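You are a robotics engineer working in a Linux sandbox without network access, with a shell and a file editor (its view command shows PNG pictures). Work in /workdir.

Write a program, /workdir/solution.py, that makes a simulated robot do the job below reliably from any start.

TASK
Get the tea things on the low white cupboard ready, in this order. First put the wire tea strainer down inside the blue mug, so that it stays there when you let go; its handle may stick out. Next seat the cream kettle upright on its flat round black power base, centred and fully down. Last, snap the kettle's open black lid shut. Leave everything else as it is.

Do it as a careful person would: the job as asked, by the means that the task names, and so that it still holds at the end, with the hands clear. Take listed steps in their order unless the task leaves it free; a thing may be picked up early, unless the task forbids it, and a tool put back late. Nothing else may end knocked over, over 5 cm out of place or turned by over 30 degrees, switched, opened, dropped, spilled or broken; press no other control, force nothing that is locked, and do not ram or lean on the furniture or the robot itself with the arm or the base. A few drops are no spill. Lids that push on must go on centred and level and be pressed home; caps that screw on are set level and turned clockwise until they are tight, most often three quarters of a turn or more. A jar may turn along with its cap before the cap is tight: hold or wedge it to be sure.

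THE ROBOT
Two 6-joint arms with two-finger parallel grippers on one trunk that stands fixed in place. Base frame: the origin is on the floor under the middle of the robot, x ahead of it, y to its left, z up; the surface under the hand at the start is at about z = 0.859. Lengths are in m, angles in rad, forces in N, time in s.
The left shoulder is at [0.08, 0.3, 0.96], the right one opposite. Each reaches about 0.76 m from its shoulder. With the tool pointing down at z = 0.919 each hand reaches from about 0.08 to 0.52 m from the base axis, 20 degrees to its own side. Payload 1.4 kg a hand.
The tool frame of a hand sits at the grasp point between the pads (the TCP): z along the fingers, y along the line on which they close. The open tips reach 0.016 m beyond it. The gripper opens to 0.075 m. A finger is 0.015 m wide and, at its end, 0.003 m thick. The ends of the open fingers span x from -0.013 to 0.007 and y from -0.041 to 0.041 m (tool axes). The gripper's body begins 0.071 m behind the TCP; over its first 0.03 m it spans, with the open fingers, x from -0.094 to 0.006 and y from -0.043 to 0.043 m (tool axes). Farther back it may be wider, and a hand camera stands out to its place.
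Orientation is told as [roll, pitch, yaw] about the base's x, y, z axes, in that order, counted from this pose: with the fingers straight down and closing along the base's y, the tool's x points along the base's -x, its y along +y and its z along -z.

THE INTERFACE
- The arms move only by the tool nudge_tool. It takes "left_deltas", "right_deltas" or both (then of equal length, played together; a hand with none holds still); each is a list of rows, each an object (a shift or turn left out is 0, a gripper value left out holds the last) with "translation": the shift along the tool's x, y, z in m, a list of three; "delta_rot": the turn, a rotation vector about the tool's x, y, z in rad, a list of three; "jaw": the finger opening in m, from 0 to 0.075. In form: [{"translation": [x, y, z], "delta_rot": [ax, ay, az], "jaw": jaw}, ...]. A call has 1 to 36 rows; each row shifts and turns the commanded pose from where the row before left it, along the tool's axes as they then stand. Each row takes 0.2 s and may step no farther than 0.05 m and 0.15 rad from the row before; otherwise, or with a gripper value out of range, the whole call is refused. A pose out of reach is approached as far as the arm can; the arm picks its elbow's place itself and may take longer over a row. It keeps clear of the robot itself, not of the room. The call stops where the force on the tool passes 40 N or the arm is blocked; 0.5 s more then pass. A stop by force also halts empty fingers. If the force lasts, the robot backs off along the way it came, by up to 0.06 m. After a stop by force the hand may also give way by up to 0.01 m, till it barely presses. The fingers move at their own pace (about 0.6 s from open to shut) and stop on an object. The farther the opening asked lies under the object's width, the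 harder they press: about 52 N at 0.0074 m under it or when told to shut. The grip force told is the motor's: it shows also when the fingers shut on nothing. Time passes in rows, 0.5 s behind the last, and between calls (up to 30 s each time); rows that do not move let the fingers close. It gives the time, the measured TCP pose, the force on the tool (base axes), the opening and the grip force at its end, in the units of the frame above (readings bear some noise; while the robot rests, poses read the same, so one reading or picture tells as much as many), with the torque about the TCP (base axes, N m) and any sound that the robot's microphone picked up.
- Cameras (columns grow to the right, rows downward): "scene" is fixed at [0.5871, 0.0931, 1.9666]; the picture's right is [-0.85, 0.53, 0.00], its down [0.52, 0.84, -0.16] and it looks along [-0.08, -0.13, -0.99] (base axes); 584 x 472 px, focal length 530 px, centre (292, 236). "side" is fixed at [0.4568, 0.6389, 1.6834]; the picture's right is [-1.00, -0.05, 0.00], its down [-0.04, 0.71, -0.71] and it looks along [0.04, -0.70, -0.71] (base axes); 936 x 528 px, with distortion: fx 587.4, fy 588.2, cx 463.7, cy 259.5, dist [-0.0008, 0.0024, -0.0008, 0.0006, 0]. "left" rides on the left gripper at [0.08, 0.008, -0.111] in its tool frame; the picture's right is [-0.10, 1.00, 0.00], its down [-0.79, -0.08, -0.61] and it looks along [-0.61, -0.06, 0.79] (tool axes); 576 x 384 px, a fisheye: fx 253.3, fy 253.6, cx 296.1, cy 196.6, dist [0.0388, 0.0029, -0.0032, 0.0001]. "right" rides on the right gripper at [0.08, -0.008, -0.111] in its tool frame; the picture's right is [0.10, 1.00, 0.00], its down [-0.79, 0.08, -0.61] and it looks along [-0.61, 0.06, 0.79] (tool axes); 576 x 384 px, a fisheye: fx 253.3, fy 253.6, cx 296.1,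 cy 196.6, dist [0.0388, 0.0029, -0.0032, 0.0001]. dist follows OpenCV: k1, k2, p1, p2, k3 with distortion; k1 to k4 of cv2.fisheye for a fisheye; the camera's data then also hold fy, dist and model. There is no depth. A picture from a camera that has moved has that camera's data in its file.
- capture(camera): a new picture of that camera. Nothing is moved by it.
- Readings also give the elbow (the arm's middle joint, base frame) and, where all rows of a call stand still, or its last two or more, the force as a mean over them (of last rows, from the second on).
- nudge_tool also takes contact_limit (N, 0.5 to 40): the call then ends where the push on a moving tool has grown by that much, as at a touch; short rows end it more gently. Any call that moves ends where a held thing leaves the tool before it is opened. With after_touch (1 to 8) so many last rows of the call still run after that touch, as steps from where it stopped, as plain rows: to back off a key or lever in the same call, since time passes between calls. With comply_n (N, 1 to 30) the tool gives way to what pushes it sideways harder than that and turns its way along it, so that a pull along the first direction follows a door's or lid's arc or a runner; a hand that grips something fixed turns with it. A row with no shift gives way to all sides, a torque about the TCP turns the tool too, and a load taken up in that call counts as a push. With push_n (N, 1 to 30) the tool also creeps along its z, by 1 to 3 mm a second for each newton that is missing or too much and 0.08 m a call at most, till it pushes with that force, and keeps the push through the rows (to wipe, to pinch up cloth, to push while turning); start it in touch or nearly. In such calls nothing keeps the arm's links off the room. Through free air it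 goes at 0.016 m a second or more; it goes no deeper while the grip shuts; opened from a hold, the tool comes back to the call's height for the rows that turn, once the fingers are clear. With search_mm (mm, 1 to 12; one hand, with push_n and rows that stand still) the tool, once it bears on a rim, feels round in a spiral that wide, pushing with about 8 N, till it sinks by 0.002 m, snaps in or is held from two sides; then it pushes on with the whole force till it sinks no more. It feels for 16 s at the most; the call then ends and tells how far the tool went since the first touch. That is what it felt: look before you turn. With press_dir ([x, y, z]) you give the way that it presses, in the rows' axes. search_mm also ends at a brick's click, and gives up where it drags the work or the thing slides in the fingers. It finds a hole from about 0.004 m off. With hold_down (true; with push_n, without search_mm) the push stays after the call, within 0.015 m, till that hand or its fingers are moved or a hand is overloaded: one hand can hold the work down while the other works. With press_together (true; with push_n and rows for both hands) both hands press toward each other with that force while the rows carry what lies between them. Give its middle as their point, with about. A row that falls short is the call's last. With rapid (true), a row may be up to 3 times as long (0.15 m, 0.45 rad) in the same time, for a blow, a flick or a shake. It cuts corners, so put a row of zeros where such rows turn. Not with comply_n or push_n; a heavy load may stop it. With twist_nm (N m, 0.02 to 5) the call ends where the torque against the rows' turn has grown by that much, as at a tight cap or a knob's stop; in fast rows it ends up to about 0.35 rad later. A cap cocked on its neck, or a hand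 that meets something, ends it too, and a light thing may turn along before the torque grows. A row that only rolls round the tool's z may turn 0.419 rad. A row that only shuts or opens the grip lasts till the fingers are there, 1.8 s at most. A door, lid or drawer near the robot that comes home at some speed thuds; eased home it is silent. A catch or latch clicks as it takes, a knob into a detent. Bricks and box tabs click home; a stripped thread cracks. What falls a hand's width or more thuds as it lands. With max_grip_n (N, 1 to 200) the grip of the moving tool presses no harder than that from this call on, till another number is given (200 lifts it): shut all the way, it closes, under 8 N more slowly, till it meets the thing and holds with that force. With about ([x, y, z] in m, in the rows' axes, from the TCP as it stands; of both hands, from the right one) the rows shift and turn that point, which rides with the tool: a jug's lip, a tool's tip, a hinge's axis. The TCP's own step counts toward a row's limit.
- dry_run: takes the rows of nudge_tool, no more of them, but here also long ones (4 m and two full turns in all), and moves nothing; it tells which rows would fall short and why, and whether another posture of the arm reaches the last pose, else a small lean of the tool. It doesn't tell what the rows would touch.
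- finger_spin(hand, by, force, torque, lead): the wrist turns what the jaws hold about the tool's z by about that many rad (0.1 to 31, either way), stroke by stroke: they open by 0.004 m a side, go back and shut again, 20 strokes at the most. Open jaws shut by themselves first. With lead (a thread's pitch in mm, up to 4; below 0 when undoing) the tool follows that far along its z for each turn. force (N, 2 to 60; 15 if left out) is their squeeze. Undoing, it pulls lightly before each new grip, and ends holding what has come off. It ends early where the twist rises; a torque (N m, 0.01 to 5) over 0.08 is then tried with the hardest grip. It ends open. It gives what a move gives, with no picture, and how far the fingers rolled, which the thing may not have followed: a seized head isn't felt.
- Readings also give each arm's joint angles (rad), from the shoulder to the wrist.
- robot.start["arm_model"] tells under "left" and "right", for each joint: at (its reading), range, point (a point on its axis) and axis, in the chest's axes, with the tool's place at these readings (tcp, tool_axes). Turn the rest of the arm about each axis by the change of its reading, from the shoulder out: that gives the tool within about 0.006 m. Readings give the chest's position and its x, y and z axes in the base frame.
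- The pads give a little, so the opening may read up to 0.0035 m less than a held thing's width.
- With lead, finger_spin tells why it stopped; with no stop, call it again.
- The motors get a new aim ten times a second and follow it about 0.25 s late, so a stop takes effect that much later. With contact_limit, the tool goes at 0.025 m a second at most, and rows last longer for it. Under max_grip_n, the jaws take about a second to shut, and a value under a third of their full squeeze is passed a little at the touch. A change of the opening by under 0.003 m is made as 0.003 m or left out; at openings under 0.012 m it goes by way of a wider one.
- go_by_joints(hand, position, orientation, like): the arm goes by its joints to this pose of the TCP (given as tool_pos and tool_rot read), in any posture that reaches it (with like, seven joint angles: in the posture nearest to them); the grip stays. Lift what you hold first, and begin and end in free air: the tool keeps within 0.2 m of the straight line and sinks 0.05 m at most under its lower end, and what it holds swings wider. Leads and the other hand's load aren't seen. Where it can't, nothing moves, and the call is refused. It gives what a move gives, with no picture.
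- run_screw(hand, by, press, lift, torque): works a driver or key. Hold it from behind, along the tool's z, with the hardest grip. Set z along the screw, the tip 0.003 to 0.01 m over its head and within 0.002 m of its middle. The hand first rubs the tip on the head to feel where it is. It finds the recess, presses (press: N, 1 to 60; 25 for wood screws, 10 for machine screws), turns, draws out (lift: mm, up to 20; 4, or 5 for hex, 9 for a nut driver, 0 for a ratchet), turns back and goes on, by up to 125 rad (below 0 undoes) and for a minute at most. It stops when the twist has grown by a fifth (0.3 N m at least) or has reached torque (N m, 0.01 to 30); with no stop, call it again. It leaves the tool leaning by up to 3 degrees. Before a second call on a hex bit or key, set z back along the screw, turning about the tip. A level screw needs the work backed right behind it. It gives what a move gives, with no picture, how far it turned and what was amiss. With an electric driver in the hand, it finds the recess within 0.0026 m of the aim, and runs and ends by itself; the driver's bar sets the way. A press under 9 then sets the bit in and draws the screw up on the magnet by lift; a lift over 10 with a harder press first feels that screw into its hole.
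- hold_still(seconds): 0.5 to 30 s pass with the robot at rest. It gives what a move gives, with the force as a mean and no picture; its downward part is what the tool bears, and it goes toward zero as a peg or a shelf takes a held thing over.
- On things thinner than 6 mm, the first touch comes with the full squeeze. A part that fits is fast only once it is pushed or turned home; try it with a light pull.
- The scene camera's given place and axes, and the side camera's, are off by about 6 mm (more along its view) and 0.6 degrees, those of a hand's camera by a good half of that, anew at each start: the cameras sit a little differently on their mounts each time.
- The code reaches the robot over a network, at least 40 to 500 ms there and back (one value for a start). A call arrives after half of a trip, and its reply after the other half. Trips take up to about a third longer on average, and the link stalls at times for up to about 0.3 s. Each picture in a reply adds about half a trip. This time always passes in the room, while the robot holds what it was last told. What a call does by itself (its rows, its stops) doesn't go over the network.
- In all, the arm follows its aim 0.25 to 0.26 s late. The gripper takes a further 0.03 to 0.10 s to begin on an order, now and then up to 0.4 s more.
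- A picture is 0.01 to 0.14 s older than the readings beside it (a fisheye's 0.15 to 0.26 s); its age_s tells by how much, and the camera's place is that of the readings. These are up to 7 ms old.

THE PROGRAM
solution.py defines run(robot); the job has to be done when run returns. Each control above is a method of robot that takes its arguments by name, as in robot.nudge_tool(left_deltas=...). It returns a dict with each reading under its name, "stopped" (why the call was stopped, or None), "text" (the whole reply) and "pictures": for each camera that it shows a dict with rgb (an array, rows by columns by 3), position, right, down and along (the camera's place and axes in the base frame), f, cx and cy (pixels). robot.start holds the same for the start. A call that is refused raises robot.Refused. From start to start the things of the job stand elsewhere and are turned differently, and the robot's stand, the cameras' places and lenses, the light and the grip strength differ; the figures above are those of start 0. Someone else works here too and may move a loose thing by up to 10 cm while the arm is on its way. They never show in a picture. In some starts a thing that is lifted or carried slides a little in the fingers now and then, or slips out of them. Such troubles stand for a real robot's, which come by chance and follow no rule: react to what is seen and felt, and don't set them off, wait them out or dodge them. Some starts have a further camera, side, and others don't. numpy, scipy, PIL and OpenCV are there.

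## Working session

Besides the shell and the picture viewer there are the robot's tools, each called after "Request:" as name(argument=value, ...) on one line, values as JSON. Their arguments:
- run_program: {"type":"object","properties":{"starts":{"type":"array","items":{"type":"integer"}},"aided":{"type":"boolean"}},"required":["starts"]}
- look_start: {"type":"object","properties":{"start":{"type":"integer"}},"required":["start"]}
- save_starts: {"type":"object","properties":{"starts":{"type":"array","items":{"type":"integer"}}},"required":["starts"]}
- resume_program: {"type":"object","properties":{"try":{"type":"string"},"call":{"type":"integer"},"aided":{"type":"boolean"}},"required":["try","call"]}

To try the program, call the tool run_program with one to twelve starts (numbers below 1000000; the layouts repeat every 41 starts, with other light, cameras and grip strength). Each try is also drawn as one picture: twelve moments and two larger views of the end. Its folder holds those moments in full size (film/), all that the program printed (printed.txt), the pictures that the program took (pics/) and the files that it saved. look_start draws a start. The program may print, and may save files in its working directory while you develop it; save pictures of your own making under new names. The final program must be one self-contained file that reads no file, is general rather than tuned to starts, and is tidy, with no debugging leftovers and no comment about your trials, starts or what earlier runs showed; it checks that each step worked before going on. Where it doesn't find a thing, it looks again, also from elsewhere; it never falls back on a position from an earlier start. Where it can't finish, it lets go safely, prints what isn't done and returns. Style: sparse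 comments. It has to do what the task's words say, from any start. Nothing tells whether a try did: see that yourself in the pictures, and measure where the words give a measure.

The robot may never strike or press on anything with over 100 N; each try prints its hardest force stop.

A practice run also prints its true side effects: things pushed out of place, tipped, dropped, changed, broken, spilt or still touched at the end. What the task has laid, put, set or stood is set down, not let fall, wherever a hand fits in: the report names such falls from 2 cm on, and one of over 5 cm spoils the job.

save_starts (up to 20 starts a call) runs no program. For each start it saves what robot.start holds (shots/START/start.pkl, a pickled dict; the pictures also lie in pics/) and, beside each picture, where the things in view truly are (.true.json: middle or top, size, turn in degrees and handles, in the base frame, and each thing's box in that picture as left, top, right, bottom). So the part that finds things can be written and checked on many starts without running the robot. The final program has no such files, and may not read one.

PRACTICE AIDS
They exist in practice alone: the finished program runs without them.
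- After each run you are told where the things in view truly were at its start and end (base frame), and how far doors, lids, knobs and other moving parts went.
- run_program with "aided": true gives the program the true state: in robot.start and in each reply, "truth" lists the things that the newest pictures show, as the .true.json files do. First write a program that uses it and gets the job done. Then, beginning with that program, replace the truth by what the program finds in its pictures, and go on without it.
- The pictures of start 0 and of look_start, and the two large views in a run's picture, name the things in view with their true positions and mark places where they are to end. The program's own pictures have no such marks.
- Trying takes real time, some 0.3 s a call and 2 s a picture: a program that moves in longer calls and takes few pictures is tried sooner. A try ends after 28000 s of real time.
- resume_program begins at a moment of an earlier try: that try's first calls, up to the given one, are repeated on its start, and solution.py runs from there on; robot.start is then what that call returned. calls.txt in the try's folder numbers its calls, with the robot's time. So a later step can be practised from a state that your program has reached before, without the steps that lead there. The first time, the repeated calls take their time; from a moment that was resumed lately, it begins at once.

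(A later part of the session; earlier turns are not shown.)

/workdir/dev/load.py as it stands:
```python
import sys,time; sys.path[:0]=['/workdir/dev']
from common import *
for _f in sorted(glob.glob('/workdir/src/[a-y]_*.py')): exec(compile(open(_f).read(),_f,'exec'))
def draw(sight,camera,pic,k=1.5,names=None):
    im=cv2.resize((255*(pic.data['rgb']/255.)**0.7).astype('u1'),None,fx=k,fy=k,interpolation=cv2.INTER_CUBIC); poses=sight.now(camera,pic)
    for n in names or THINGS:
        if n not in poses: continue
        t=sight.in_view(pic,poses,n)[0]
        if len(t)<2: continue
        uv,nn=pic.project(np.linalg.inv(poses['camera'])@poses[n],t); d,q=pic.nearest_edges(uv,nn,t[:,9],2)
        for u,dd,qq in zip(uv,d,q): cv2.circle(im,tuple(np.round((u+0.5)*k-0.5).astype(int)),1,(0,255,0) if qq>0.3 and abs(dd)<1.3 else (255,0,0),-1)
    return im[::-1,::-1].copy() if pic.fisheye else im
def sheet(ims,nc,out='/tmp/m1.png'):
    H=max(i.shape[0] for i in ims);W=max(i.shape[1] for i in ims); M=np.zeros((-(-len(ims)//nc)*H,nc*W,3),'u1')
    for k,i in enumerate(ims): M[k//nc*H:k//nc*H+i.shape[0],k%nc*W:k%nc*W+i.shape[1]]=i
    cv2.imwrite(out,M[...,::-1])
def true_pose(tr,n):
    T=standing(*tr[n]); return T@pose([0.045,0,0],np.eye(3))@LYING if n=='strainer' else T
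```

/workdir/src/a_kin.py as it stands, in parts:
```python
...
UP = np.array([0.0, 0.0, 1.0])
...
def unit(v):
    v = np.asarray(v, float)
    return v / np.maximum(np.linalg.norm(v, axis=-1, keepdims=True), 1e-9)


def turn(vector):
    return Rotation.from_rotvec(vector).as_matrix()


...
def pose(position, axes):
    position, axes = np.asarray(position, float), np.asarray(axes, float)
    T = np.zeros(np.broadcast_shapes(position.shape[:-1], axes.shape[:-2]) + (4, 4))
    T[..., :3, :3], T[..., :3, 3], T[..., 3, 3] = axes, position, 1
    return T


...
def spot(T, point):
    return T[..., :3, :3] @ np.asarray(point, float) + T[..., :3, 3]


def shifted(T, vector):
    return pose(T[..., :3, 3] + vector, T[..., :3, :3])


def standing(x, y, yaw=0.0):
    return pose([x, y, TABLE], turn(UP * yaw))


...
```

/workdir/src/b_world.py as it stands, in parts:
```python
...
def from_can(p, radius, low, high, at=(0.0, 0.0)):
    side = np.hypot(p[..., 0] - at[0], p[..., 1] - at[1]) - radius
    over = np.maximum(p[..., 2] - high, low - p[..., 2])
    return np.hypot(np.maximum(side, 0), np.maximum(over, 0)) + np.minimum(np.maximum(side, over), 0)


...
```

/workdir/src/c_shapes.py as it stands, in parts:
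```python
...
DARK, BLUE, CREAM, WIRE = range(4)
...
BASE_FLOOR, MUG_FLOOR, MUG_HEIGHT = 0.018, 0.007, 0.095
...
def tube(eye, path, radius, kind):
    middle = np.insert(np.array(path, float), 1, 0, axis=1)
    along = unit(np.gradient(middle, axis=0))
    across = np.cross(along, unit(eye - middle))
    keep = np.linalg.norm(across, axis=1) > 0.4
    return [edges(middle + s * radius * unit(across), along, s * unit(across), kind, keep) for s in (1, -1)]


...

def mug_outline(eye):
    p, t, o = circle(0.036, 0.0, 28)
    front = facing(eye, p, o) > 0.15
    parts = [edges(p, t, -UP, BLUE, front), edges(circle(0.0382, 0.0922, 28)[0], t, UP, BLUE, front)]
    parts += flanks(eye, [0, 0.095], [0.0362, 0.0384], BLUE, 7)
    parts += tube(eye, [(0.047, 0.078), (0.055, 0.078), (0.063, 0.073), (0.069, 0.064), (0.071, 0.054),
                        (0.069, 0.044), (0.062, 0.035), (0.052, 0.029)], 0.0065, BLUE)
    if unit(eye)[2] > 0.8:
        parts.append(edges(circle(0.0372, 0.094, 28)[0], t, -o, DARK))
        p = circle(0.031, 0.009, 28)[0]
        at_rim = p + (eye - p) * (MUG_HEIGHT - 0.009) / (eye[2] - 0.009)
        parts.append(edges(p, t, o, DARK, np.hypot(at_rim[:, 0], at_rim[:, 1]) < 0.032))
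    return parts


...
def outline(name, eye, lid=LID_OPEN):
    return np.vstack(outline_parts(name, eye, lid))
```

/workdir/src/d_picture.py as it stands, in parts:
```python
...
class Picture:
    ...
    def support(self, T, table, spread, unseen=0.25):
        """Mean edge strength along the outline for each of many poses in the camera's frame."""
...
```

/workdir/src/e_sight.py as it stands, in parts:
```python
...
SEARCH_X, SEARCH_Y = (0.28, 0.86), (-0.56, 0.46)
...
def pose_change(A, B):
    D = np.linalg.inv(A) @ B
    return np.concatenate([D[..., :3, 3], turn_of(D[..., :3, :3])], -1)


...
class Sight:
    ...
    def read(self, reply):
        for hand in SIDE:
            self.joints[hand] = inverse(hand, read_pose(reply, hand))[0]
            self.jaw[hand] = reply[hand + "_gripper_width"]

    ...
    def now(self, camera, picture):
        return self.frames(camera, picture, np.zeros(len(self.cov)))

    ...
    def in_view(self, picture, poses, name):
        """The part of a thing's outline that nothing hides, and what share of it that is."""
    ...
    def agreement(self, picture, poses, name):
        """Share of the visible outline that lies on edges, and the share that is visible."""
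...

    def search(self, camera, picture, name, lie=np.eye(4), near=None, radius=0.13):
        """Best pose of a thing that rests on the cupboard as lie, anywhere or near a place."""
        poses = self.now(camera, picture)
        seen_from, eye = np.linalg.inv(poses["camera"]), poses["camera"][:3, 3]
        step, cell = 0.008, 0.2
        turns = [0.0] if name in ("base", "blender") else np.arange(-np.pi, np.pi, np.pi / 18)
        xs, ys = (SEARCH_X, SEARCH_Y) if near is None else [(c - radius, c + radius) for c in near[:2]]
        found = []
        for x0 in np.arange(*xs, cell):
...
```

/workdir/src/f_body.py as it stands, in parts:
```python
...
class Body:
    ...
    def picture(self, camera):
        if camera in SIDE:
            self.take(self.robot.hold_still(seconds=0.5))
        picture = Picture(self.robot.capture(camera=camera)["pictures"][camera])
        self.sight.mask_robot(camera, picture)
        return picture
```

View /workdir/runs/017_start7/film.png

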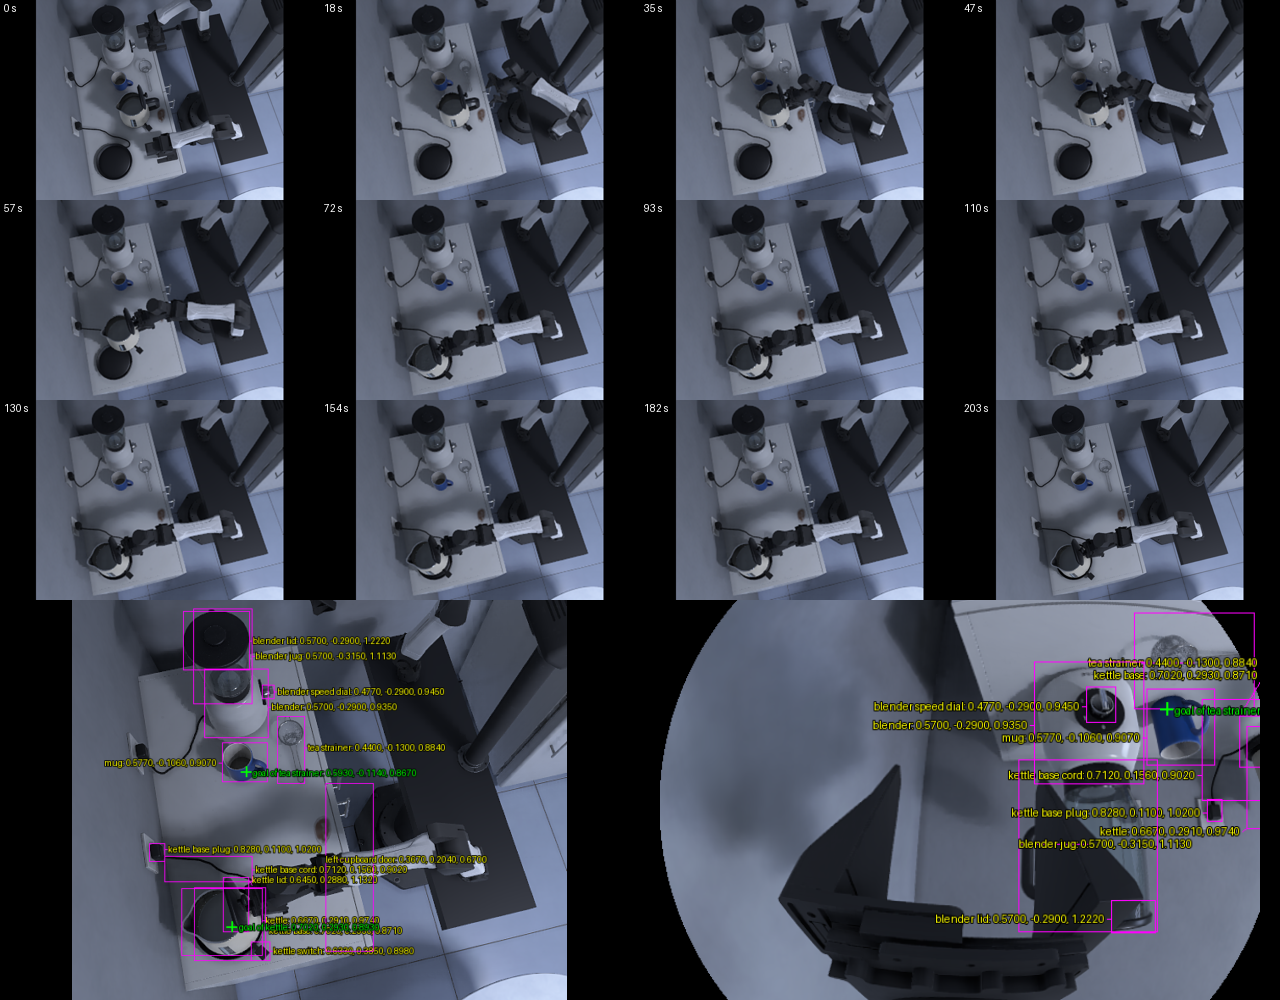

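```bash
cd /workdir; cat dev/t_detect.py; cat dev/t_hand.py; cat dev/table.py; export OMP_NUM_THREADS=1; python dev/table.py 2>/dev/null | head -50
```

```text
exec(open('/workdir/dev/load.py').read())
from multiprocessing import Pool
cv2.setNumThreads(1)
def one(s):
    st=load_start(s); tr=truth(s); S=Sight(); S.read(st); p=Picture(st['pictures']['scene']); S.mask_robot('scene',p); t=time.time(); m={}
    for n in ('kettle','blender','base','mug','strainer'):
        m[n],T=S.search('scene',p,n,LYING if n=='strainer' else np.eye(4)); S.put(n,T)
    v=S.update('scene',p,THINGS); o=f'{s:2d} {time.time()-t:.0f}s '
    for n in THINGS:
        T=true_pose(tr,n); d=(S.value[n]-T)[:2,3]*1e3; a=np.degrees(wrap(yaw_of(S.value[n])-yaw_of(T)))*(n!='base')
        o+=f'{n[:3]} {d[0]:4.0f}{d[1]:4.0f}{a:4.0f} q{v[n][0]:.2f}/{v[n][1]:.1f}{"!" if np.abs(d).max()>35 or abs(a)>12 else " "}|'
    return o,draw(S,'scene',p)
if __name__=='__main__':
    R=Pool(2).map(one,list(map(int,sys.argv[1:])) or range(40),1)
    for o,_ in R: print(o)
    pickle.dump([i for _,i in R],open('/tmp/ims.pkl','wb'))
exec(open('/workdir/dev/load.py').read())
D=pickle.load(open(sys.argv[1]+'/log.pkl','rb')); tr=D['truth']; log=D['log']
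S=Sight(); S.read(log[1]['reply']); p=Picture(D['fixed']['scene']); S.mask_robot('scene',p)
for n in THINGS:
    m,T=S.search('scene',p,n,LYING if n=='strainer' else np.eye(4),near=true_pose(tr,n)[:3,3],radius=0.05); S.put(n,T)
print(S.update('scene',p,THINGS))
def err():
    o=''
    for n in THINGS:
        T=true_pose(tr,n); d=(S.value[n]-T)[:3,3]*1e3; a=np.degrees(wrap(yaw_of(S.value[n])-yaw_of(T)))*(n!='base')
        o+=f'{n[:3]} {d[0]:3.0f}{d[1]:4.0f}{d[2]:3.0f}{a:4.0f}|'
    return o
print(err()); ims=[]
for e in log:
    h=e['hand']; S.read(e['reply']); p=Picture(e['pic']); t=time.time()
    before=S.tool(h); rel={n:np.linalg.inv(before)@S.value[n] for n in THINGS}
    S.mask_robot(h,p)
    v=S.update(h,p,THINGS)
    near=min(THINGS[:4],key=lambda n:np.linalg.norm(rel[n][:3,3]))
    inn=((np.linalg.inv(S.tool(h))@S.value[near])-rel[near])[:3,3]*1e3
    print(h[0],f'{time.time()-t:.1f}s',err(),' '.join(f'{n[:3]}{g:.2f}/{s:.1f}' for n,(g,s) in v.items()),near[:3],inn.round(1),(S.value[h+' joints']*1e3).round(0))
    ims.append(draw(S,h,p,1.0))
pickle.dump(ims,open('/tmp/ims.pkl','wb')); sheet(ims[:12],3)
import json,glob,pickle,numpy as np,os
for s in range(41):
    if not os.path.exists(f'shots/{s}'): continue
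    T={}
    for f in sorted(glob.glob(f'shots/{s}/pics/*.true.json')):
        for t in json.load(open(f))['things']:
            k=t['name']+('_top' if 'top' in t else '')
            T.setdefault(k,t)
    st=pickle.load(open(f'shots/{s}/start.pkl','rb'))
    def g(k):
        t=T.get(k)
        if not t: return 'none'
        return f"{t.get('centre',t.get('top'))} y{t.get('yaw')} sz{t.get('size')}"
    print(s,'STR',g('tea strainer'),T['tea strainer'].get('handles'),T['tea strainer'].get('tilt'),'| MUG',g('mug_top'),g('mug'),'| KET',g('kettle'),T['kettle']['handles'],'| BASE',g('kettle base'),'| lid',T['kettle lid']['now'],'| bl',g('blender'))
    print('    ',sorted(k for k in T if k not in('tea strainer','mug_top','kettle','kettle base','kettle lid','blender','blender cord','blender drive','blender jug','blender lid','blender speed dial','kettle base cord','kettle base_top','kettle switch','left cupboard door','right cupboard door')), st['left_tool_pos'],st['right_tool_pos'],st['chest position'],np.round(st['pictures']['scene']['position'],2), st['pictures']['scene']['f'], st['pictures']['scene']['rgb'].shape)
0 STR [0.49, -0.18, 0.884] y-90.0 sz[0.184, 0.065, 0.047] [[0.49, -0.14, 0.874]] 0 | MUG [0.749, -0.082, 0.867] y44.0 sz[0.051, 0.051] none | KET [0.569, 0.02, 0.958] y-180.0 sz[0.219, 0.156, 0.196] [[0.475, 0.02, 0.973]] | BASE [0.679, 0.255, 0.871] y139.0 sz[0.179, 0.179, 0.023] | lid 81.9 | bl [0.62, -0.34, 0.935] y-90.0 sz[0.17, 0.17, 0.15]
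     [] [0.398, 0.3027, 0.8852] [0.3978, -0.3, 0.8841] [0.0001, -0.0001, 0.9599] [0.59 0.09 1.97] 529.8 (472, 584, 3)
1 STR [0.375, -0.207, 0.884] y-84.0 sz[0.184, 0.065, 0.047] [[0.371, -0.167, 0.874]] 0 | MUG none [0.563, -0.147, 0.907] y173.0 sz[0.116, 0.078, 0.095] | KET [0.459, 0.04, 0.958] y167.0 sz[0.219, 0.156, 0.196] [[0.368, 0.06, 0.973]] | BASE [0.666, 0.159, 0.871] y-40.0 sz[0.179, 0.179, 0.023] | lid 81.9 | bl [0.52, -0.34, 0.935] y-90.0 sz[0.17, 0.17, 0.15]
     ['mug'] [0.398, 0.2994, 0.8845] [0.3056, -0.2981, 0.8841] [0.0, -0.0001, 0.9599] [0.5  0.28 1.92] 483.6 (472, 584, 3)
2 STR [0.454, -0.141, 0.884] y173.0 sz[0.184, 0.065, 0.047] [[0.494, -0.146, 0.874]] 0 | MUG [0.622, -0.15, 0.867] y2.0 sz[0.051, 0.051] [0.64, -0.149, 0.907] y2.0 sz[0.116, 0.078, 0.095] | KET [0.519, 0.02, 0.958] y-180.0 sz[0.219, 0.156, 0.196] [[0.425, 0.02, 0.973]] | BASE [0.716, 0.159, 0.871] y-14.0 sz[0.179, 0.179, 0.023] | lid 81.9 | bl [0.57, -0.34, 0.935] y-90.0 sz[0.17, 0.17, 0.15]
     ['mug'] [0.3984, 0.299, 0.8855] [0.3062, -0.2991, 0.8845] [-0.0001, -0.0001, 0.9599] [0.54 0.23 1.94] 563.2 (472, 584, 3)
3 STR [0.422, -0.2, 0.884] y-85.0 sz[0.184, 0.065, 0.047] [[0.419, -0.16, 0.874]] 0 | MUG [0.603, -0.118, 0.867] y-180.0 sz[0.051, 0.051] [0.585, -0.118, 0.907] y-180.0 sz[0.116, 0.078, 0.095] | KET [0.501, 0.049, 0.958] y164.0 sz[0.219, 0.156, 0.196] [[0.411, 0.074, 0.973]] | BASE [0.641, 0.319, 0.871] y-73.0 sz[0.179, 0.179, 0.023] | lid 81.9 | bl [0.57, -0.29, 0.935] y-90.0 sz[0.17, 0.17, 0.15]
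     ['mug'] [0.3979, 0.3024, 0.8851] [0.3044, -0.3, 0.884] [0.0, -0.0, 0.9599] [0.45 0.12 2.02] 524.4 (472, 584, 3)
4 STR [0.44, -0.13, 0.884] y-90.0 sz[0.184, 0.065, 0.047] [[0.44, -0.09, 0.874]] 0 | MUG [0.584, -0.143, 0.867] y175.0 sz[0.051, 0.051] [0.566, -0.141, 0.907] y175.0 sz[0.116, 0.078, 0.095] | KET [0.5, 0.096, 0.958] y-180.0 sz[0.219, 0.156, 0.196] [[0.406, 0.096, 0.973]] | BASE [0.616, 0.291, 0.871] y178.0 sz[0.179, 0.179, 0.023] | lid 81.9 | bl [0.57, -0.29, 0.935] y-90.0 sz[0.17, 0.17, 0.15]
     ['mug'] [0.3986, 0.2996, 0.8853] [0.3064, -0.2991, 0.8845] [-0.0001, 0.0, 0.96] [0.57 0.07 1.99] 535.8 (472, 584, 3)
5 STR [0.506, -0.146, 0.884] y0.0 sz[0.184, 0.065, 0.047] [[0.466, -0.146, 0.874]] 0 | MUG [0.684, -0.056, 0.867] y-83.0 sz[0.051, 0.051] [0.686, -0.074, 0.907] y-83.0 sz[0.116, 0.078, 0.095] | KET [0.519, 0.07, 0.958] y-180.0 sz[0.219, 0.156, 0.196] [[0.425, 0.07, 0.973]] | BASE [0.717, 0.209, 0.871] y82.0 sz[0.179, 0.179, 0.023] | lid 81.9 | bl [0.57, -0.29, 0.935] y-90.0 sz[0.17, 0.17, 0.15]
     ['mug'] [0.3972, 0.3024, 0.8844] [0.3048, -0.3019, 0.8841] [-0.0002, -0.0001, 0.96] [ 0.45 -0.09  1.99] 648.4 (472, 584, 3)
6 STR [0.49, -0.23, 0.884] y-90.0 sz[0.184, 0.065, 0.047] [[0.49, -0.19, 0.874]] 0 | MUG [0.628, -0.184, 0.867] y-96.0 sz[0.051, 0.051] [0.626, -0.202, 0.907] y-96.0 sz[0.116, 0.078, 0.095] | KET [0.527, -0.008, 0.958] y172.0 sz[0.219, 0.156, 0.196] [[0.434, 0.005, 0.973]] | BASE [0.591, 0.226, 0.871] y-95.0 sz[0.179, 0.179, 0.023] | lid 81.9 | bl [0.62, -0.39, 0.935] y-90.0 sz[0.17, 0.17, 0.15]
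     ['mug'] [0.3981, 0.2965, 0.8858] [0.3971, -0.2981, 0.8847] [0.0001, -0.0001, 0.9601] [0.47 0.43 2.23] 648.4 (472, 584, 3)
7 STR [0.44, -0.13, 0.884] y-90.0 sz[0.184, 0.065, 0.047] [[0.44, -0.09, 0.874]] 0 | MUG [0.593, -0.114, 0.867] y155.0 sz[0.051, 0.051] [0.577, -0.106, 0.907] y155.0 sz[0.116, 0.078, 0.095] | KET [0.519, 0.07, 0.958] y-180.0 sz[0.219, 0.156, 0.196] [[0.425, 0.07, 0.973]] | BASE [0.702, 0.293, 0.871] y133.0 sz[0.179, 0.179, 0.023] | lid 81.9 | bl [0.57, -0.29, 0.935] y-90.0 sz[0.17, 0.17, 0.15]
     ['mug'] [0.3971, 0.2989, 0.8854] [0.3072, -0.2985, 0.8844] [0.0, -0.0001, 0.96] [0.51 0.46 2.29] 648.4 (472, 584, 3)
8 STR [0.44, -0.23, 0.884] y-90.0 sz[0.184, 0.065, 0.047] [[0.44, -0.19, 0.874]] 0 | MUG [0.645, -0.188, 0.867] y172.0 sz[0.051, 0.051] [0.627, -0.186, 0.907] y172.0 sz[0.116, 0.078, 0.095] | KET [0.519, -0.03, 0.958] y-180.0 sz[0.219, 0.156, 0.196] [[0.425, -0.03, 0.973]] | BASE [0.609, 0.233, 0.871] y-138.0 sz[0.179, 0.179, 0.023] | lid 81.9 | bl [0.57, -0.39, 0.935] y-90.0 sz[0.17, 0.17, 0.15]
     ['mug'] [0.3951, 0.3032, 0.8876] [0.3058, -0.2996, 0.8848] [0.0002, -0.0, 0.9601] [ 0.46 -0.3   1.93] 648.4 (472, 584, 3)
9 STR [0.365, -0.188, 0.884] y-86.0 sz[0.184, 0.065, 0.047] [[0.362, -0.148, 0.874]] 3 | MUG [0.556, -0.069, 0.867] y-12.0 sz[0.051, 0.051] [0.574, -0.073, 0.907] y-12.0 sz[0.116, 0.078, 0.095] | KET [0.469, 0.07, 0.958] y-180.0 sz[0.219, 0.156, 0.196] [[0.375, 0.07, 0.973]] | BASE [0.563, 0.301, 0.871] y-129.0 sz[0.179, 0.179, 0.023] | lid 81.9 | bl [0.52, -0.29, 0.935] y-90.0 sz[0.17, 0.17, 0.15]
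     ['mug'] [0.398, 0.303, 0.8858] [0.3015, -0.2448, 0.8846] [0.0, -0.0, 0.9601] [0.43 0.34 1.95] 550.1 (472, 584, 3)
10 STR [0.48, -0.277, 0.884] y95.0 sz[0.184, 0.065, 0.047] [[0.483, -0.317, 0.874]] 0 | MUG [0.602, -0.197, 0.867] y-3.0 sz[0.051, 0.051] [0.62, -0.198, 0.907] y-3.0 sz[0.116, 0.078, 0.095] | KET [0.565, 0.018, 0.958] y-179.0 sz[0.219, 0.156, 0.196] [[0.471, 0.017, 0.973]] | BASE [0.745, 0.144, 0.872] y152.0 sz[0.179, 0.179, 0.023] | lid 82.0 | bl [0.62, -0.34, 0.935] y-90.0 sz[0.17, 0.17, 0.15]
     ['mug'] [0.3977, 0.3032, 0.8856] [0.3257, -0.5383, 0.8864] [0.0, 0.0, 0.9599] [ 0.48 -0.39  2.04] 648.4 (472, 584, 3)
11 STR [0.44, -0.18, 0.884] y-90.0 sz[0.184, 0.065, 0.047] [[0.44, -0.14, 0.874]] 0 | MUG [0.611, -0.189, 0.867] y98.0 sz[0.051, 0.051] [0.608, -0.171, 0.907] y98.0 sz[0.116, 0.078, 0.095] | KET [0.516, 0.019, 0.958] y-180.0 sz[0.219, 0.156, 0.196] [[0.423, 0.018, 0.973]] | BASE [0.692, 0.142, 0.871] y108.0 sz[0.179, 0.179, 0.023] | lid 82.0 | bl [0.57, -0.34, 0.935] y-90.0 sz[0.17, 0.17, 0.15]
     ['mug'] [0.3979, 0.3015, 0.8849] [0.3051, -0.2997, 0.8846] [0.0001, -0.0, 0.96] [ 0.48 -0.15  1.97] 616.7 (472, 584, 3)
12 STR [0.47, -0.205, 0.884] y97.0 sz[0.184, 0.065, 0.047] [[0.475, -0.245, 0.874]] 0 | MUG [0.644, -0.118, 0.867] y-166.0 sz[0.051, 0.051] [0.627, -0.122, 0.907] y-166.0 sz[0.116, 0.078, 0.095] | KET [0.569, 0.07, 0.958] y-180.0 sz[0.219, 0.156, 0.196] [[0.475, 0.07, 0.973]] | BASE [0.767, 0.226, 0.871] y-75.0 sz[0.179, 0.179, 0.023] | lid 81.9 | bl [0.62, -0.29, 0.935] y-90.0 sz[0.17, 0.17, 0.15]
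     ['mug'] [0.3969, 0.3032, 0.8868] [0.3984, -0.3033, 0.8858] [-0.0001, 0.0001, 0.9601] [0.53 0.3  1.96] 572.1 (472, 584, 3)
13 STR [0.469, -0.296, 0.884] y-77.0 sz[0.184, 0.065, 0.047] [[0.46, -0.257, 0.874]] 0 | MUG [0.598, -0.23, 0.867] y94.0 sz[0.051, 0.051] [0.597, -0.212, 0.907] y94.0 sz[0.116, 0.078, 0.095] | KET [0.568, -0.031, 0.958] y180.0 sz[0.219, 0.156, 0.196] [[0.474, -0.031, 0.973]] | BASE [0.725, 0.082, 0.871] y161.0 sz[0.179, 0.179, 0.023] | lid 82.0 | bl [0.62, -0.39, 0.935] y-90.0 sz[0.17, 0.17, 0.15]
     ['mug'] [0.3962, 0.2981, 0.8859] [0.3052, -0.5586, 0.8868] [0.0, 0.0001, 0.9601] [ 0.54 -0.01  2.08] 606.5 (472, 584, 3)
14 STR [0.44, -0.18, 0.884] y-90.0 sz[0.184, 0.065, 0.047] [[0.44, -0.14, 0.874]] 0 | MUG [0.554, -0.15, 0.867] y-105.0 sz[0.051, 0.051] [0.549, -0.167, 0.907] y-105.0 sz[0.116, 0.078, 0.095] | KET [0.517, 0.019, 0.958] y180.0 sz[0.219, 0.156, 0.196] [[0.423, 0.019, 0.973]] | BASE [0.678, 0.134, 0.871] y-55.0 sz[0.179, 0.179, 0.023] | lid 82.0 | bl [0.57, -0.34, 0.935] y-90.0 sz[0.17, 0.17, 0.15]
     ['mug'] [0.398, 0.2996, 0.8849] [0.3086, -0.2995, 0.8848] [-0.0, 0.0001, 0.9602] [ 0.56 -0.17  1.95] 636.4 (472, 584, 3)
15 STR [0.44, -0.18, 0.884] y-90.0 sz[0.184, 0.065, 0.047] [[0.44, -0.14, 0.874]] 0 | MUG [0.593, -0.181, 0.867] y-161.0 sz[0.051, 0.051] [0.576, -0.187, 0.907] y-161.0 sz[0.116, 0.078, 0.095] | KET [0.519, 0.015, 0.958] y-4.0 sz[0.219, 0.156, 0.196] [[0.613, 0.008, 0.973]] | BASE [0.624, 0.295, 0.871] y-75.0 sz[0.179, 0.179, 0.023] | lid 81.9 | bl [0.57, -0.34, 0.935] y-90.0 sz[0.17, 0.17, 0.15]
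     ['mug'] [0.3998, 0.3032, 0.8859] [0.3056, -0.3, 0.8846] [0.0001, 0.0002, 0.96] [0.35 0.11 2.  ] 604.5 (472, 584, 3)
16 STR [0.36, -0.168, 0.884] y91.0 sz[0.184, 0.065, 0.047] [[0.361, -0.208, 0.874]] 0 | MUG [0.551, -0.093, 0.867] y150.0 sz[0.051, 0.051] [0.535, -0.084, 0.907] y150.0 sz[0.116, 0.078, 0.095] | KET [0.467, 0.069, 0.958] y180.0 sz[0.219, 0.156, 0.196] [[0.374, 0.07, 0.973]] | BASE [0.628, 0.184, 0.871] y22.0 sz[0.179, 0.179, 0.023] | lid 82.0 | bl [0.52, -0.29, 0.935] y-90.0 sz[0.17, 0.17, 0.15]
     ['mug'] [0.3963, 0.2993, 0.8863] [0.3088, -0.3001, 0.8847] [0.0001, 0.0001, 0.96] [0.36 0.43 2.27] 648.4 (472, 584, 3)
17 STR [0.421, -0.186, 0.884] y80.0 sz[0.184, 0.065, 0.047] [[0.414, -0.226, 0.874]] 0 | MUG [0.606, -0.144, 0.867] y-123.0 sz[0.051, 0.051] [0.596, -0.159, 0.907] y-123.0 sz[0.116, 0.078, 0.095] | KET [0.519, 0.02, 0.958] y-180.0 sz[0.219, 0.156, 0.196] [[0.425, 0.02, 0.973]] | BASE [0.615, 0.273, 0.871] y-127.0 sz[0.179, 0.179, 0.023] | lid 81.9 | bl [0.57, -0.34, 0.935] y-90.0 sz[0.17, 0.17, 0.15]
     ['mug'] [0.3971, 0.3032, 0.8855] [0.3064, -0.3014, 0.8844] [-0.0002, -0.0001, 0.9599] [0.5  0.22 1.96] 601.4 (472, 584, 3)
18 STR [0.44, -0.18, 0.884] y-90.0 sz[0.184, 0.065, 0.047] [[0.44, -0.14, 0.874]] 0 | MUG [0.579, -0.184, 0.867] y48.0 sz[0.051, 0.051] [0.591, -0.171, 0.907] y48.0 sz[0.116, 0.078, 0.095] | KET [0.527, 0.043, 0.958] y11.0 sz[0.219, 0.156, 0.196] [[0.619, 0.061, 0.973]] | BASE [0.672, 0.129, 0.871] y-83.0 sz[0.179, 0.179, 0.023] | lid 81.9 | bl [0.57, -0.34, 0.935] y-90.0 sz[0.17, 0.17, 0.15]
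     ['mug'] [0.3973, 0.3013, 0.8853] [0.3064, -0.3001, 0.8848] [-0.0001, -0.0002, 0.96] [ 0.26 -0.15  2.3 ] 648.4 (472, 584, 3)
19 STR [0.364, -0.14, 0.884] y-99.0 sz[0.184, 0.065, 0.047] [[0.371, -0.1, 0.874]] 0 | MUG [0.508, -0.085, 0.867] y-131.0 sz[0.051, 0.051] [0.496, -0.099, 0.907] y-131.0 sz[0.116, 0.078, 0.095] | KET [0.469, 0.07, 0.958] y-180.0 sz[0.219, 0.156, 0.196] [[0.375, 0.07, 0.973]] | BASE [0.584, 0.302, 0.871] y-40.0 sz[0.179, 0.179, 0.023] | lid 81.9 | bl [0.52, -0.29, 0.935] y-90.0 sz[0.17, 0.17, 0.15]
     ['mug'] [0.394, 0.3007, 0.8911] [0.3059, -0.3003, 0.8847] [0.0, 0.0001, 0.96] [0.52 0.07 2.01] 535.1 (472, 584, 3)
20 STR [0.406, -0.176, 0.884] y86.0 sz[0.184, 0.065, 0.047] [[0.403, -0.216, 0.874]] 0 | MUG [0.558, -0.135, 0.867] y8.0 sz[0.051, 0.051] [0.576, -0.132, 0.907] y8.0 sz[0.116, 0.078, 0.095] | KET [0.517, 0.019, 0.958] y180.0 sz[0.219, 0.156, 0.196] [[0.423, 0.019, 0.973]] | BASE [0.676, 0.133, 0.871] y-116.0 sz[0.179, 0.179, 0.023] | lid 82.0 | bl [0.57, -0.34, 0.935] y-90.0 sz[0.17, 0.17, 0.15]
     ['mug'] [0.3974, 0.3038, 0.8857] [0.3062, -0.3003, 0.8844] [0.0, -0.0, 0.96] [ 0.58 -0.22  1.93] 636.4 (472, 584, 3)
21 STR [0.39, -0.23, 0.884] y-90.0 sz[0.184, 0.065, 0.047] [[0.39, -0.19, 0.874]] 0 | MUG [0.493, -0.168, 0.867] y-100.0 sz[0.051, 0.051] [0.49, -0.186, 0.907] y-100.0 sz[0.116, 0.078, 0.095] | KET [0.467, -0.031, 0.958] y-180.0 sz[0.219, 0.156, 0.196] [[0.374, -0.031, 0.973]] | BASE [0.627, 0.084, 0.871] y176.0 sz[0.179, 0.179, 0.023] | lid 82.0 | bl [0.52, -0.39, 0.935] y-90.0 sz[0.17, 0.17, 0.15]
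     ['mug'] [0.3969, 0.2979, 0.8856] [0.3089, -0.3024, 0.8848] [0.0, -0.0001, 0.96] [0.44 0.1  1.95] 601.0 (472, 584, 3)
22 STR [0.47, -0.24, 0.884] y93.0 sz[0.184, 0.065, 0.047] [[0.472, -0.28, 0.874]] 0 | MUG [0.663, -0.177, 0.867] y-107.0 sz[0.051, 0.051] [0.658, -0.194, 0.907] y-107.0 sz[0.116, 0.078, 0.095] | KET [0.569, -0.03, 0.958] y-180.0 sz[0.219, 0.156, 0.196] [[0.475, -0.03, 0.973]] | BASE [0.628, 0.245, 0.871] y178.0 sz[0.179, 0.179, 0.023] | lid 81.9 | bl [0.62, -0.39, 0.935] y-90.0 sz[0.17, 0.17, 0.15]
     ['mug'] [0.3973, 0.2976, 0.8848] [0.3938, -0.3008, 0.8842] [0.0, -0.0001, 0.96] [ 0.53 -0.09  1.97] 556.7 (472, 584, 3)
23 STR [0.421, -0.218, 0.884] y-90.0 sz[0.184, 0.065, 0.047] [[0.421, -0.178, 0.874]] 0 | MUG [0.556, -0.17, 0.867] y173.0 sz[0.051, 0.051] [0.538, -0.168, 0.907] y173.0 sz[0.116, 0.078, 0.095] | KET [0.518, 0.019, 0.958] y-180.0 sz[0.219, 0.156, 0.196] [[0.424, 0.019, 0.973]] | BASE [0.675, 0.131, 0.871] y84.0 sz[0.179, 0.179, 0.023] | lid 82.0 | bl [0.57, -0.34, 0.935] y-90.0 sz[0.17, 0.17, 0.15]
     ['mug'] [0.3988, 0.3005, 0.8856] [0.306, -0.3004, 0.8842] [-0.0001, 0.0001, 0.9601] [ 0.56 -0.04  1.96] 630.9 (472, 584, 3)
24 STR [0.431, -0.247, 0.884] y-85.0 sz[0.184, 0.065, 0.047] [[0.428, -0.207, 0.874]] 0 | MUG [0.587, -0.232, 0.867] y86.0 sz[0.051, 0.051] [0.588, -0.214, 0.907] y86.0 sz[0.116, 0.078, 0.095] | KET [0.471, -0.067, 0.958] y162.0 sz[0.219, 0.156, 0.196] [[0.382, -0.037, 0.973]] | BASE [0.653, -0.005, 0.876] y127.0 sz[0.179, 0.179, 0.023] | lid 81.8 | bl [0.57, -0.39, 0.935] y-90.0 sz[0.17, 0.17, 0.15]
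     ['mug'] [0.3964, 0.3001, 0.8847] [0.305, -0.2997, 0.8844] [-0.0001, 0.0001, 0.96] [ 0.28 -0.07  1.96] 648.4 (472, 584, 3)
```

```bash
cd /workdir; python - <<'P'
s=open('src/e_sight.py').read()
a=s.index('    def search(self')
s=s[:a]+'''    def merit(self, picture, poses, name, T):
        good, share = self.agreement(picture, {**poses, name: T}, name)
        return good * share + 0.25 * (1 - share)

    def polish(self, picture, poses, name, T, spin=0.09):
        """Shifts and turns a thing on the cupboard until its outline lies best."""
        seen_from = np.linalg.inv(poses["camera"])
        for width, spread in ((1.0, 2), (0.4, 1), (0.15, 1)):
            table = self.in_view(picture, {**poses, name: T}, name)[0]
            if len(table) < 8:
                break
            d = self.rng.normal(size=(200, 3)) * width * [0.005, 0.005, spin]
            draws = pose(T[:3, 3] + d * [1, 1, 0], turn(d[:, 2:] * UP) @ T[:3, :3])
            T = draws[picture.support(seen_from @ draws, table, spread).argmax()]
        return T

    def find_mug_handle(self, picture, poses, T):
        eye, seen_from = poses["camera"][:3, 3], np.linalg.inv(poses["camera"])
        draws = T @ pose(np.zeros(3), turn(np.arange(-np.pi, np.pi, 0.07)[:, None] * UP))
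        merits = []
        for draw in draws:
            table = mug_handle_outline(spot(np.linalg.inv(draw), eye))
            merits.append(len(table) and len(table) * (picture.support((seen_from @ draw)[None], table, 1, 0.35)[0] - 0.35))
        return draws[np.argmax(merits)]

    def search(self, camera, picture, name, lie=np.eye(4), near=None, radius=0.13):
        """Merit and pose of the best place for a thing that rests on the cupboard as lie."""
        poses = self.now(camera, picture)
        seen_from, eye = np.linalg.inv(poses["camera"]), poses["camera"][:3, 3]
        turns = [0.0] if name in ("base", "blender") else np.arange(-np.pi, np.pi, np.pi / (6 if name == "mug" else 18))
        step, cell = 0.008, 0.2 if len(turns) > 1 else 0.064
        xs, ys = (SEARCH_X, SEARCH_Y) if near is None else [(c - radius, c + radius) for c in near[:2]]
        found = []
        for x0 in np.arange(*xs, cell):
            for y0 in np.arange(*ys, cell):
                grid = np.mgrid[x0:min(x0 + cell, xs[1]):step, y0:min(y0 + cell, ys[1]):step, 0:1].reshape(3, -1).T
                for yaw in turns:
                    T = standing(0, 0, yaw) @ lie
                    table = outline(name, spot(np.linalg.inv(shifted(T, grid.mean(0))), eye), self.lid)
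                    if name == "blender":
                        table = table[table[:, 9] == DARK]
                    merit = picture.support(seen_from @ shifted(T, grid), table[::1 + len(table) // 45], 3)
                    found.append((merit.max(), shifted(T, grid[merit.argmax()])))
        found.sort(key=lambda f: -f[0])
        best, tried = (0.0, None), []
        for _, T in found:
            if any(np.abs(pose_change(T, other) / ([0.03] * 3 + [0.5] * 3)).max() < 1 for other in tried):
                continue
            tried.append(T)
            T = self.polish(picture, poses, name, T, 0.09 * (len(turns) > 1))
            best = max(best, (self.merit(picture, poses, name, T), T), key=lambda b: b[0])
            if len(tried) >= 10:
                break
        if name == "mug" and best[1] is not None:
            T = self.find_mug_handle(picture, poses, best[1])
            best = self.merit(picture, poses, name, T), T
        return best
'''
open('src/e_sight.py','w').write(s)
s=open('src/c_shapes.py').read()
s=s.replace('''    parts += tube(eye, [(0.047, 0.078), (0.055, 0.078), (0.063, 0.073), (0.069, 0.064), (0.071, 0.054),
                        (0.069, 0.044), (0.062, 0.035), (0.052, 0.029)], 0.0065, BLUE)
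''','''    parts.append(mug_handle_outline(eye))
''')
s=s.replace('''def mug_outline(eye):''','''def mug_handle_outline(eye):
    table = np.vstack(tube(eye, [(0.047, 0.078), (0.055, 0.078), (0.063, 0.073), (0.069, 0.064), (0.071, 0.054),
                                 (0.069, 0.044), (0.062, 0.035), (0.052, 0.029)], 0.0065, BLUE))
    sight = table[:, None, :3] + unit(eye - table[:, None, :3]) * np.linspace(-0.12, 0.12, 41)[:, None]
    return table[from_can(sight, 0.039, 0, MUG_HEIGHT).min(1) > 0.001]


def mug_outline(eye):''')
open('src/c_shapes.py','w').write(s)
P
export OMP_NUM_THREADS=1; python dev/t_detect.py > /tmp/det.txt; grep -c . /tmp/det.txt; grep '!' /tmp/det.txt
```

```text
40
18 7s ket    7  -6  -1 q0.65/0.7 |mug    8  -5   4 q0.51/1.0 |bas -219-569   0 q0.30/0.6!|str    7  -8   0 q0.77/1.0 |ble    7  -5  -0 q0.95/0.9 |
22 7s ket  -12  -8   0 q0.56/0.9 |mug  -15  -9   1 q0.47/1.0 |bas  -15 -12  -0 q0.98/1.0 |str  -14  -9   0 q1.00/0.6 |ble  -14 -55   0 q0.52/0.8!|
39 7s ket    0 -22   1 q0.73/0.8 |mug    1 -27  -2 q0.66/1.0 |bas    0 -27  -0 q1.00/1.0 |str  -79 237 -11 q0.41/1.0!|ble   -0 -26  -0 q0.75/0.8 |
```

```bash
cd /workdir; export OMP_NUM_THREADS=1; python - <<'P'
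exec(open('/workdir/dev/load.py').read())
ims=pickle.load(open('/tmp/ims.pkl','rb')); sheet([ims[i] for i in (18,22,39,15)],2)
P
awk -F'|' '{print substr($1,1,2), substr($1,length($1)-9), substr($2,length($2)-9),substr($3,length($3)-9),substr($4,length($4)-9),substr($5,length($5)-9)}' /tmp/det.txt | sed 's/  */ /g;s/q//g' | paste - - 
```

```text
 0 0.60/0.8 0.57/1.0 0.91/1.0 0.84/1.0 0.96/0.8 	 1 0.82/0.9 0.61/1.0 0.92/1.0 0.89/0.9 0.74/0.9 
 2 0.82/0.7 0.59/1.0 0.91/1.0 0.98/1.0 0.87/0.7 	 3 0.68/0.9 0.53/1.0 0.94/0.9 0.81/1.0 0.91/0.9 
 4 0.83/0.8 0.55/1.0 0.97/0.9 0.87/1.0 0.80/0.9 	 5 0.70/0.8 0.49/1.0 0.87/1.0 0.80/1.0 0.85/0.6 
 6 0.80/0.9 0.66/1.0 0.95/0.9 0.94/0.6 0.82/0.6 	 7 0.85/0.8 0.68/1.0 0.98/1.0 0.96/1.0 0.84/0.9 
 8 0.75/0.8 0.61/1.0 0.98/1.0 0.89/0.8 0.93/0.5 	 9 0.78/0.8 0.63/0.9 0.94/0.5 0.90/0.7 0.83/0.8 
10 0.78/0.9 0.49/0.9 0.99/0.8 0.98/1.0 0.90/1.0 	11 0.73/0.8 0.52/1.0 0.80/0.8 0.85/1.0 0.81/0.6 
12 0.77/0.9 0.72/1.0 1.00/1.0 0.94/0.9 0.75/0.7 	13 0.68/0.9 0.57/1.0 0.96/0.9 0.97/1.0 0.89/0.9 
14 0.74/0.7 0.60/1.0 0.96/0.8 0.77/1.0 0.83/0.5 	15 0.61/0.7 0.70/1.0 0.95/0.8 0.95/1.0 0.96/0.6 
16 0.79/0.9 0.56/1.0 0.78/1.0 0.91/1.0 0.83/0.8 	17 0.73/0.8 0.64/1.0 0.95/0.7 0.93/1.0 0.87/0.6 
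18 0.65/0.7 0.51/1.0 0.30/0.6! 0.77/1.0 0.95/0.9 	19 0.84/0.8 0.52/1.0 0.98/0.8 0.92/1.0 0.96/0.8 
20 0.78/0.7 0.42/1.0 0.91/0.8 0.94/1.0 0.85/0.5 	21 0.75/0.8 0.57/1.0 0.98/1.0 0.87/0.8 0.54/0.7 
22 0.56/0.9 0.47/1.0 0.98/1.0 1.00/0.6 0.52/0.8!	23 0.62/0.7 0.50/1.0 0.95/0.7 0.86/0.9 0.75/0.6 
24 0.72/0.8 0.58/1.0 0.78/0.8 0.89/0.7 0.89/0.7 	25 0.68/0.9 0.65/1.0 0.96/0.9 0.95/0.8 0.86/0.9 
26 0.78/0.8 0.45/1.0 0.94/0.8 0.79/1.0 0.79/0.6 	27 0.73/0.8 0.54/1.0 0.96/0.8 0.76/1.0 0.92/0.5 
28 0.68/0.9 0.50/1.0 0.92/0.9 0.84/0.8 0.77/0.8 	29 0.66/0.8 0.61/1.0 0.96/1.0 0.83/0.9 0.94/0.4 
30 0.70/0.9 0.71/1.0 0.97/0.9 0.99/1.0 0.85/0.6 	31 0.57/0.9 0.43/1.0 0.86/0.8 0.53/0.8 0.87/0.4 
32 0.82/0.9 0.59/0.9 0.81/1.0 0.93/0.9 0.97/0.4 	33 0.74/0.8 0.55/1.0 0.89/0.9 0.88/1.0 0.86/0.6 
34 0.74/0.9 0.53/1.0 0.95/0.7 0.68/1.0 0.91/0.5 	35 0.80/0.9 0.70/0.8 0.93/0.8 0.94/1.0 0.84/0.6 
36 0.75/0.9 0.69/1.0 0.96/0.8 0.69/0.8 0.90/0.8 	37 0.71/0.8 0.53/1.0 0.89/0.7 0.93/1.0 0.90/0.6 
38 0.79/0.7 0.69/1.0 0.96/1.0 0.94/1.0 0.82/0.7 	39 0.73/0.8 0.66/1.0 1.00/1.0 0.41/1.0! 0.75/0.8 
```

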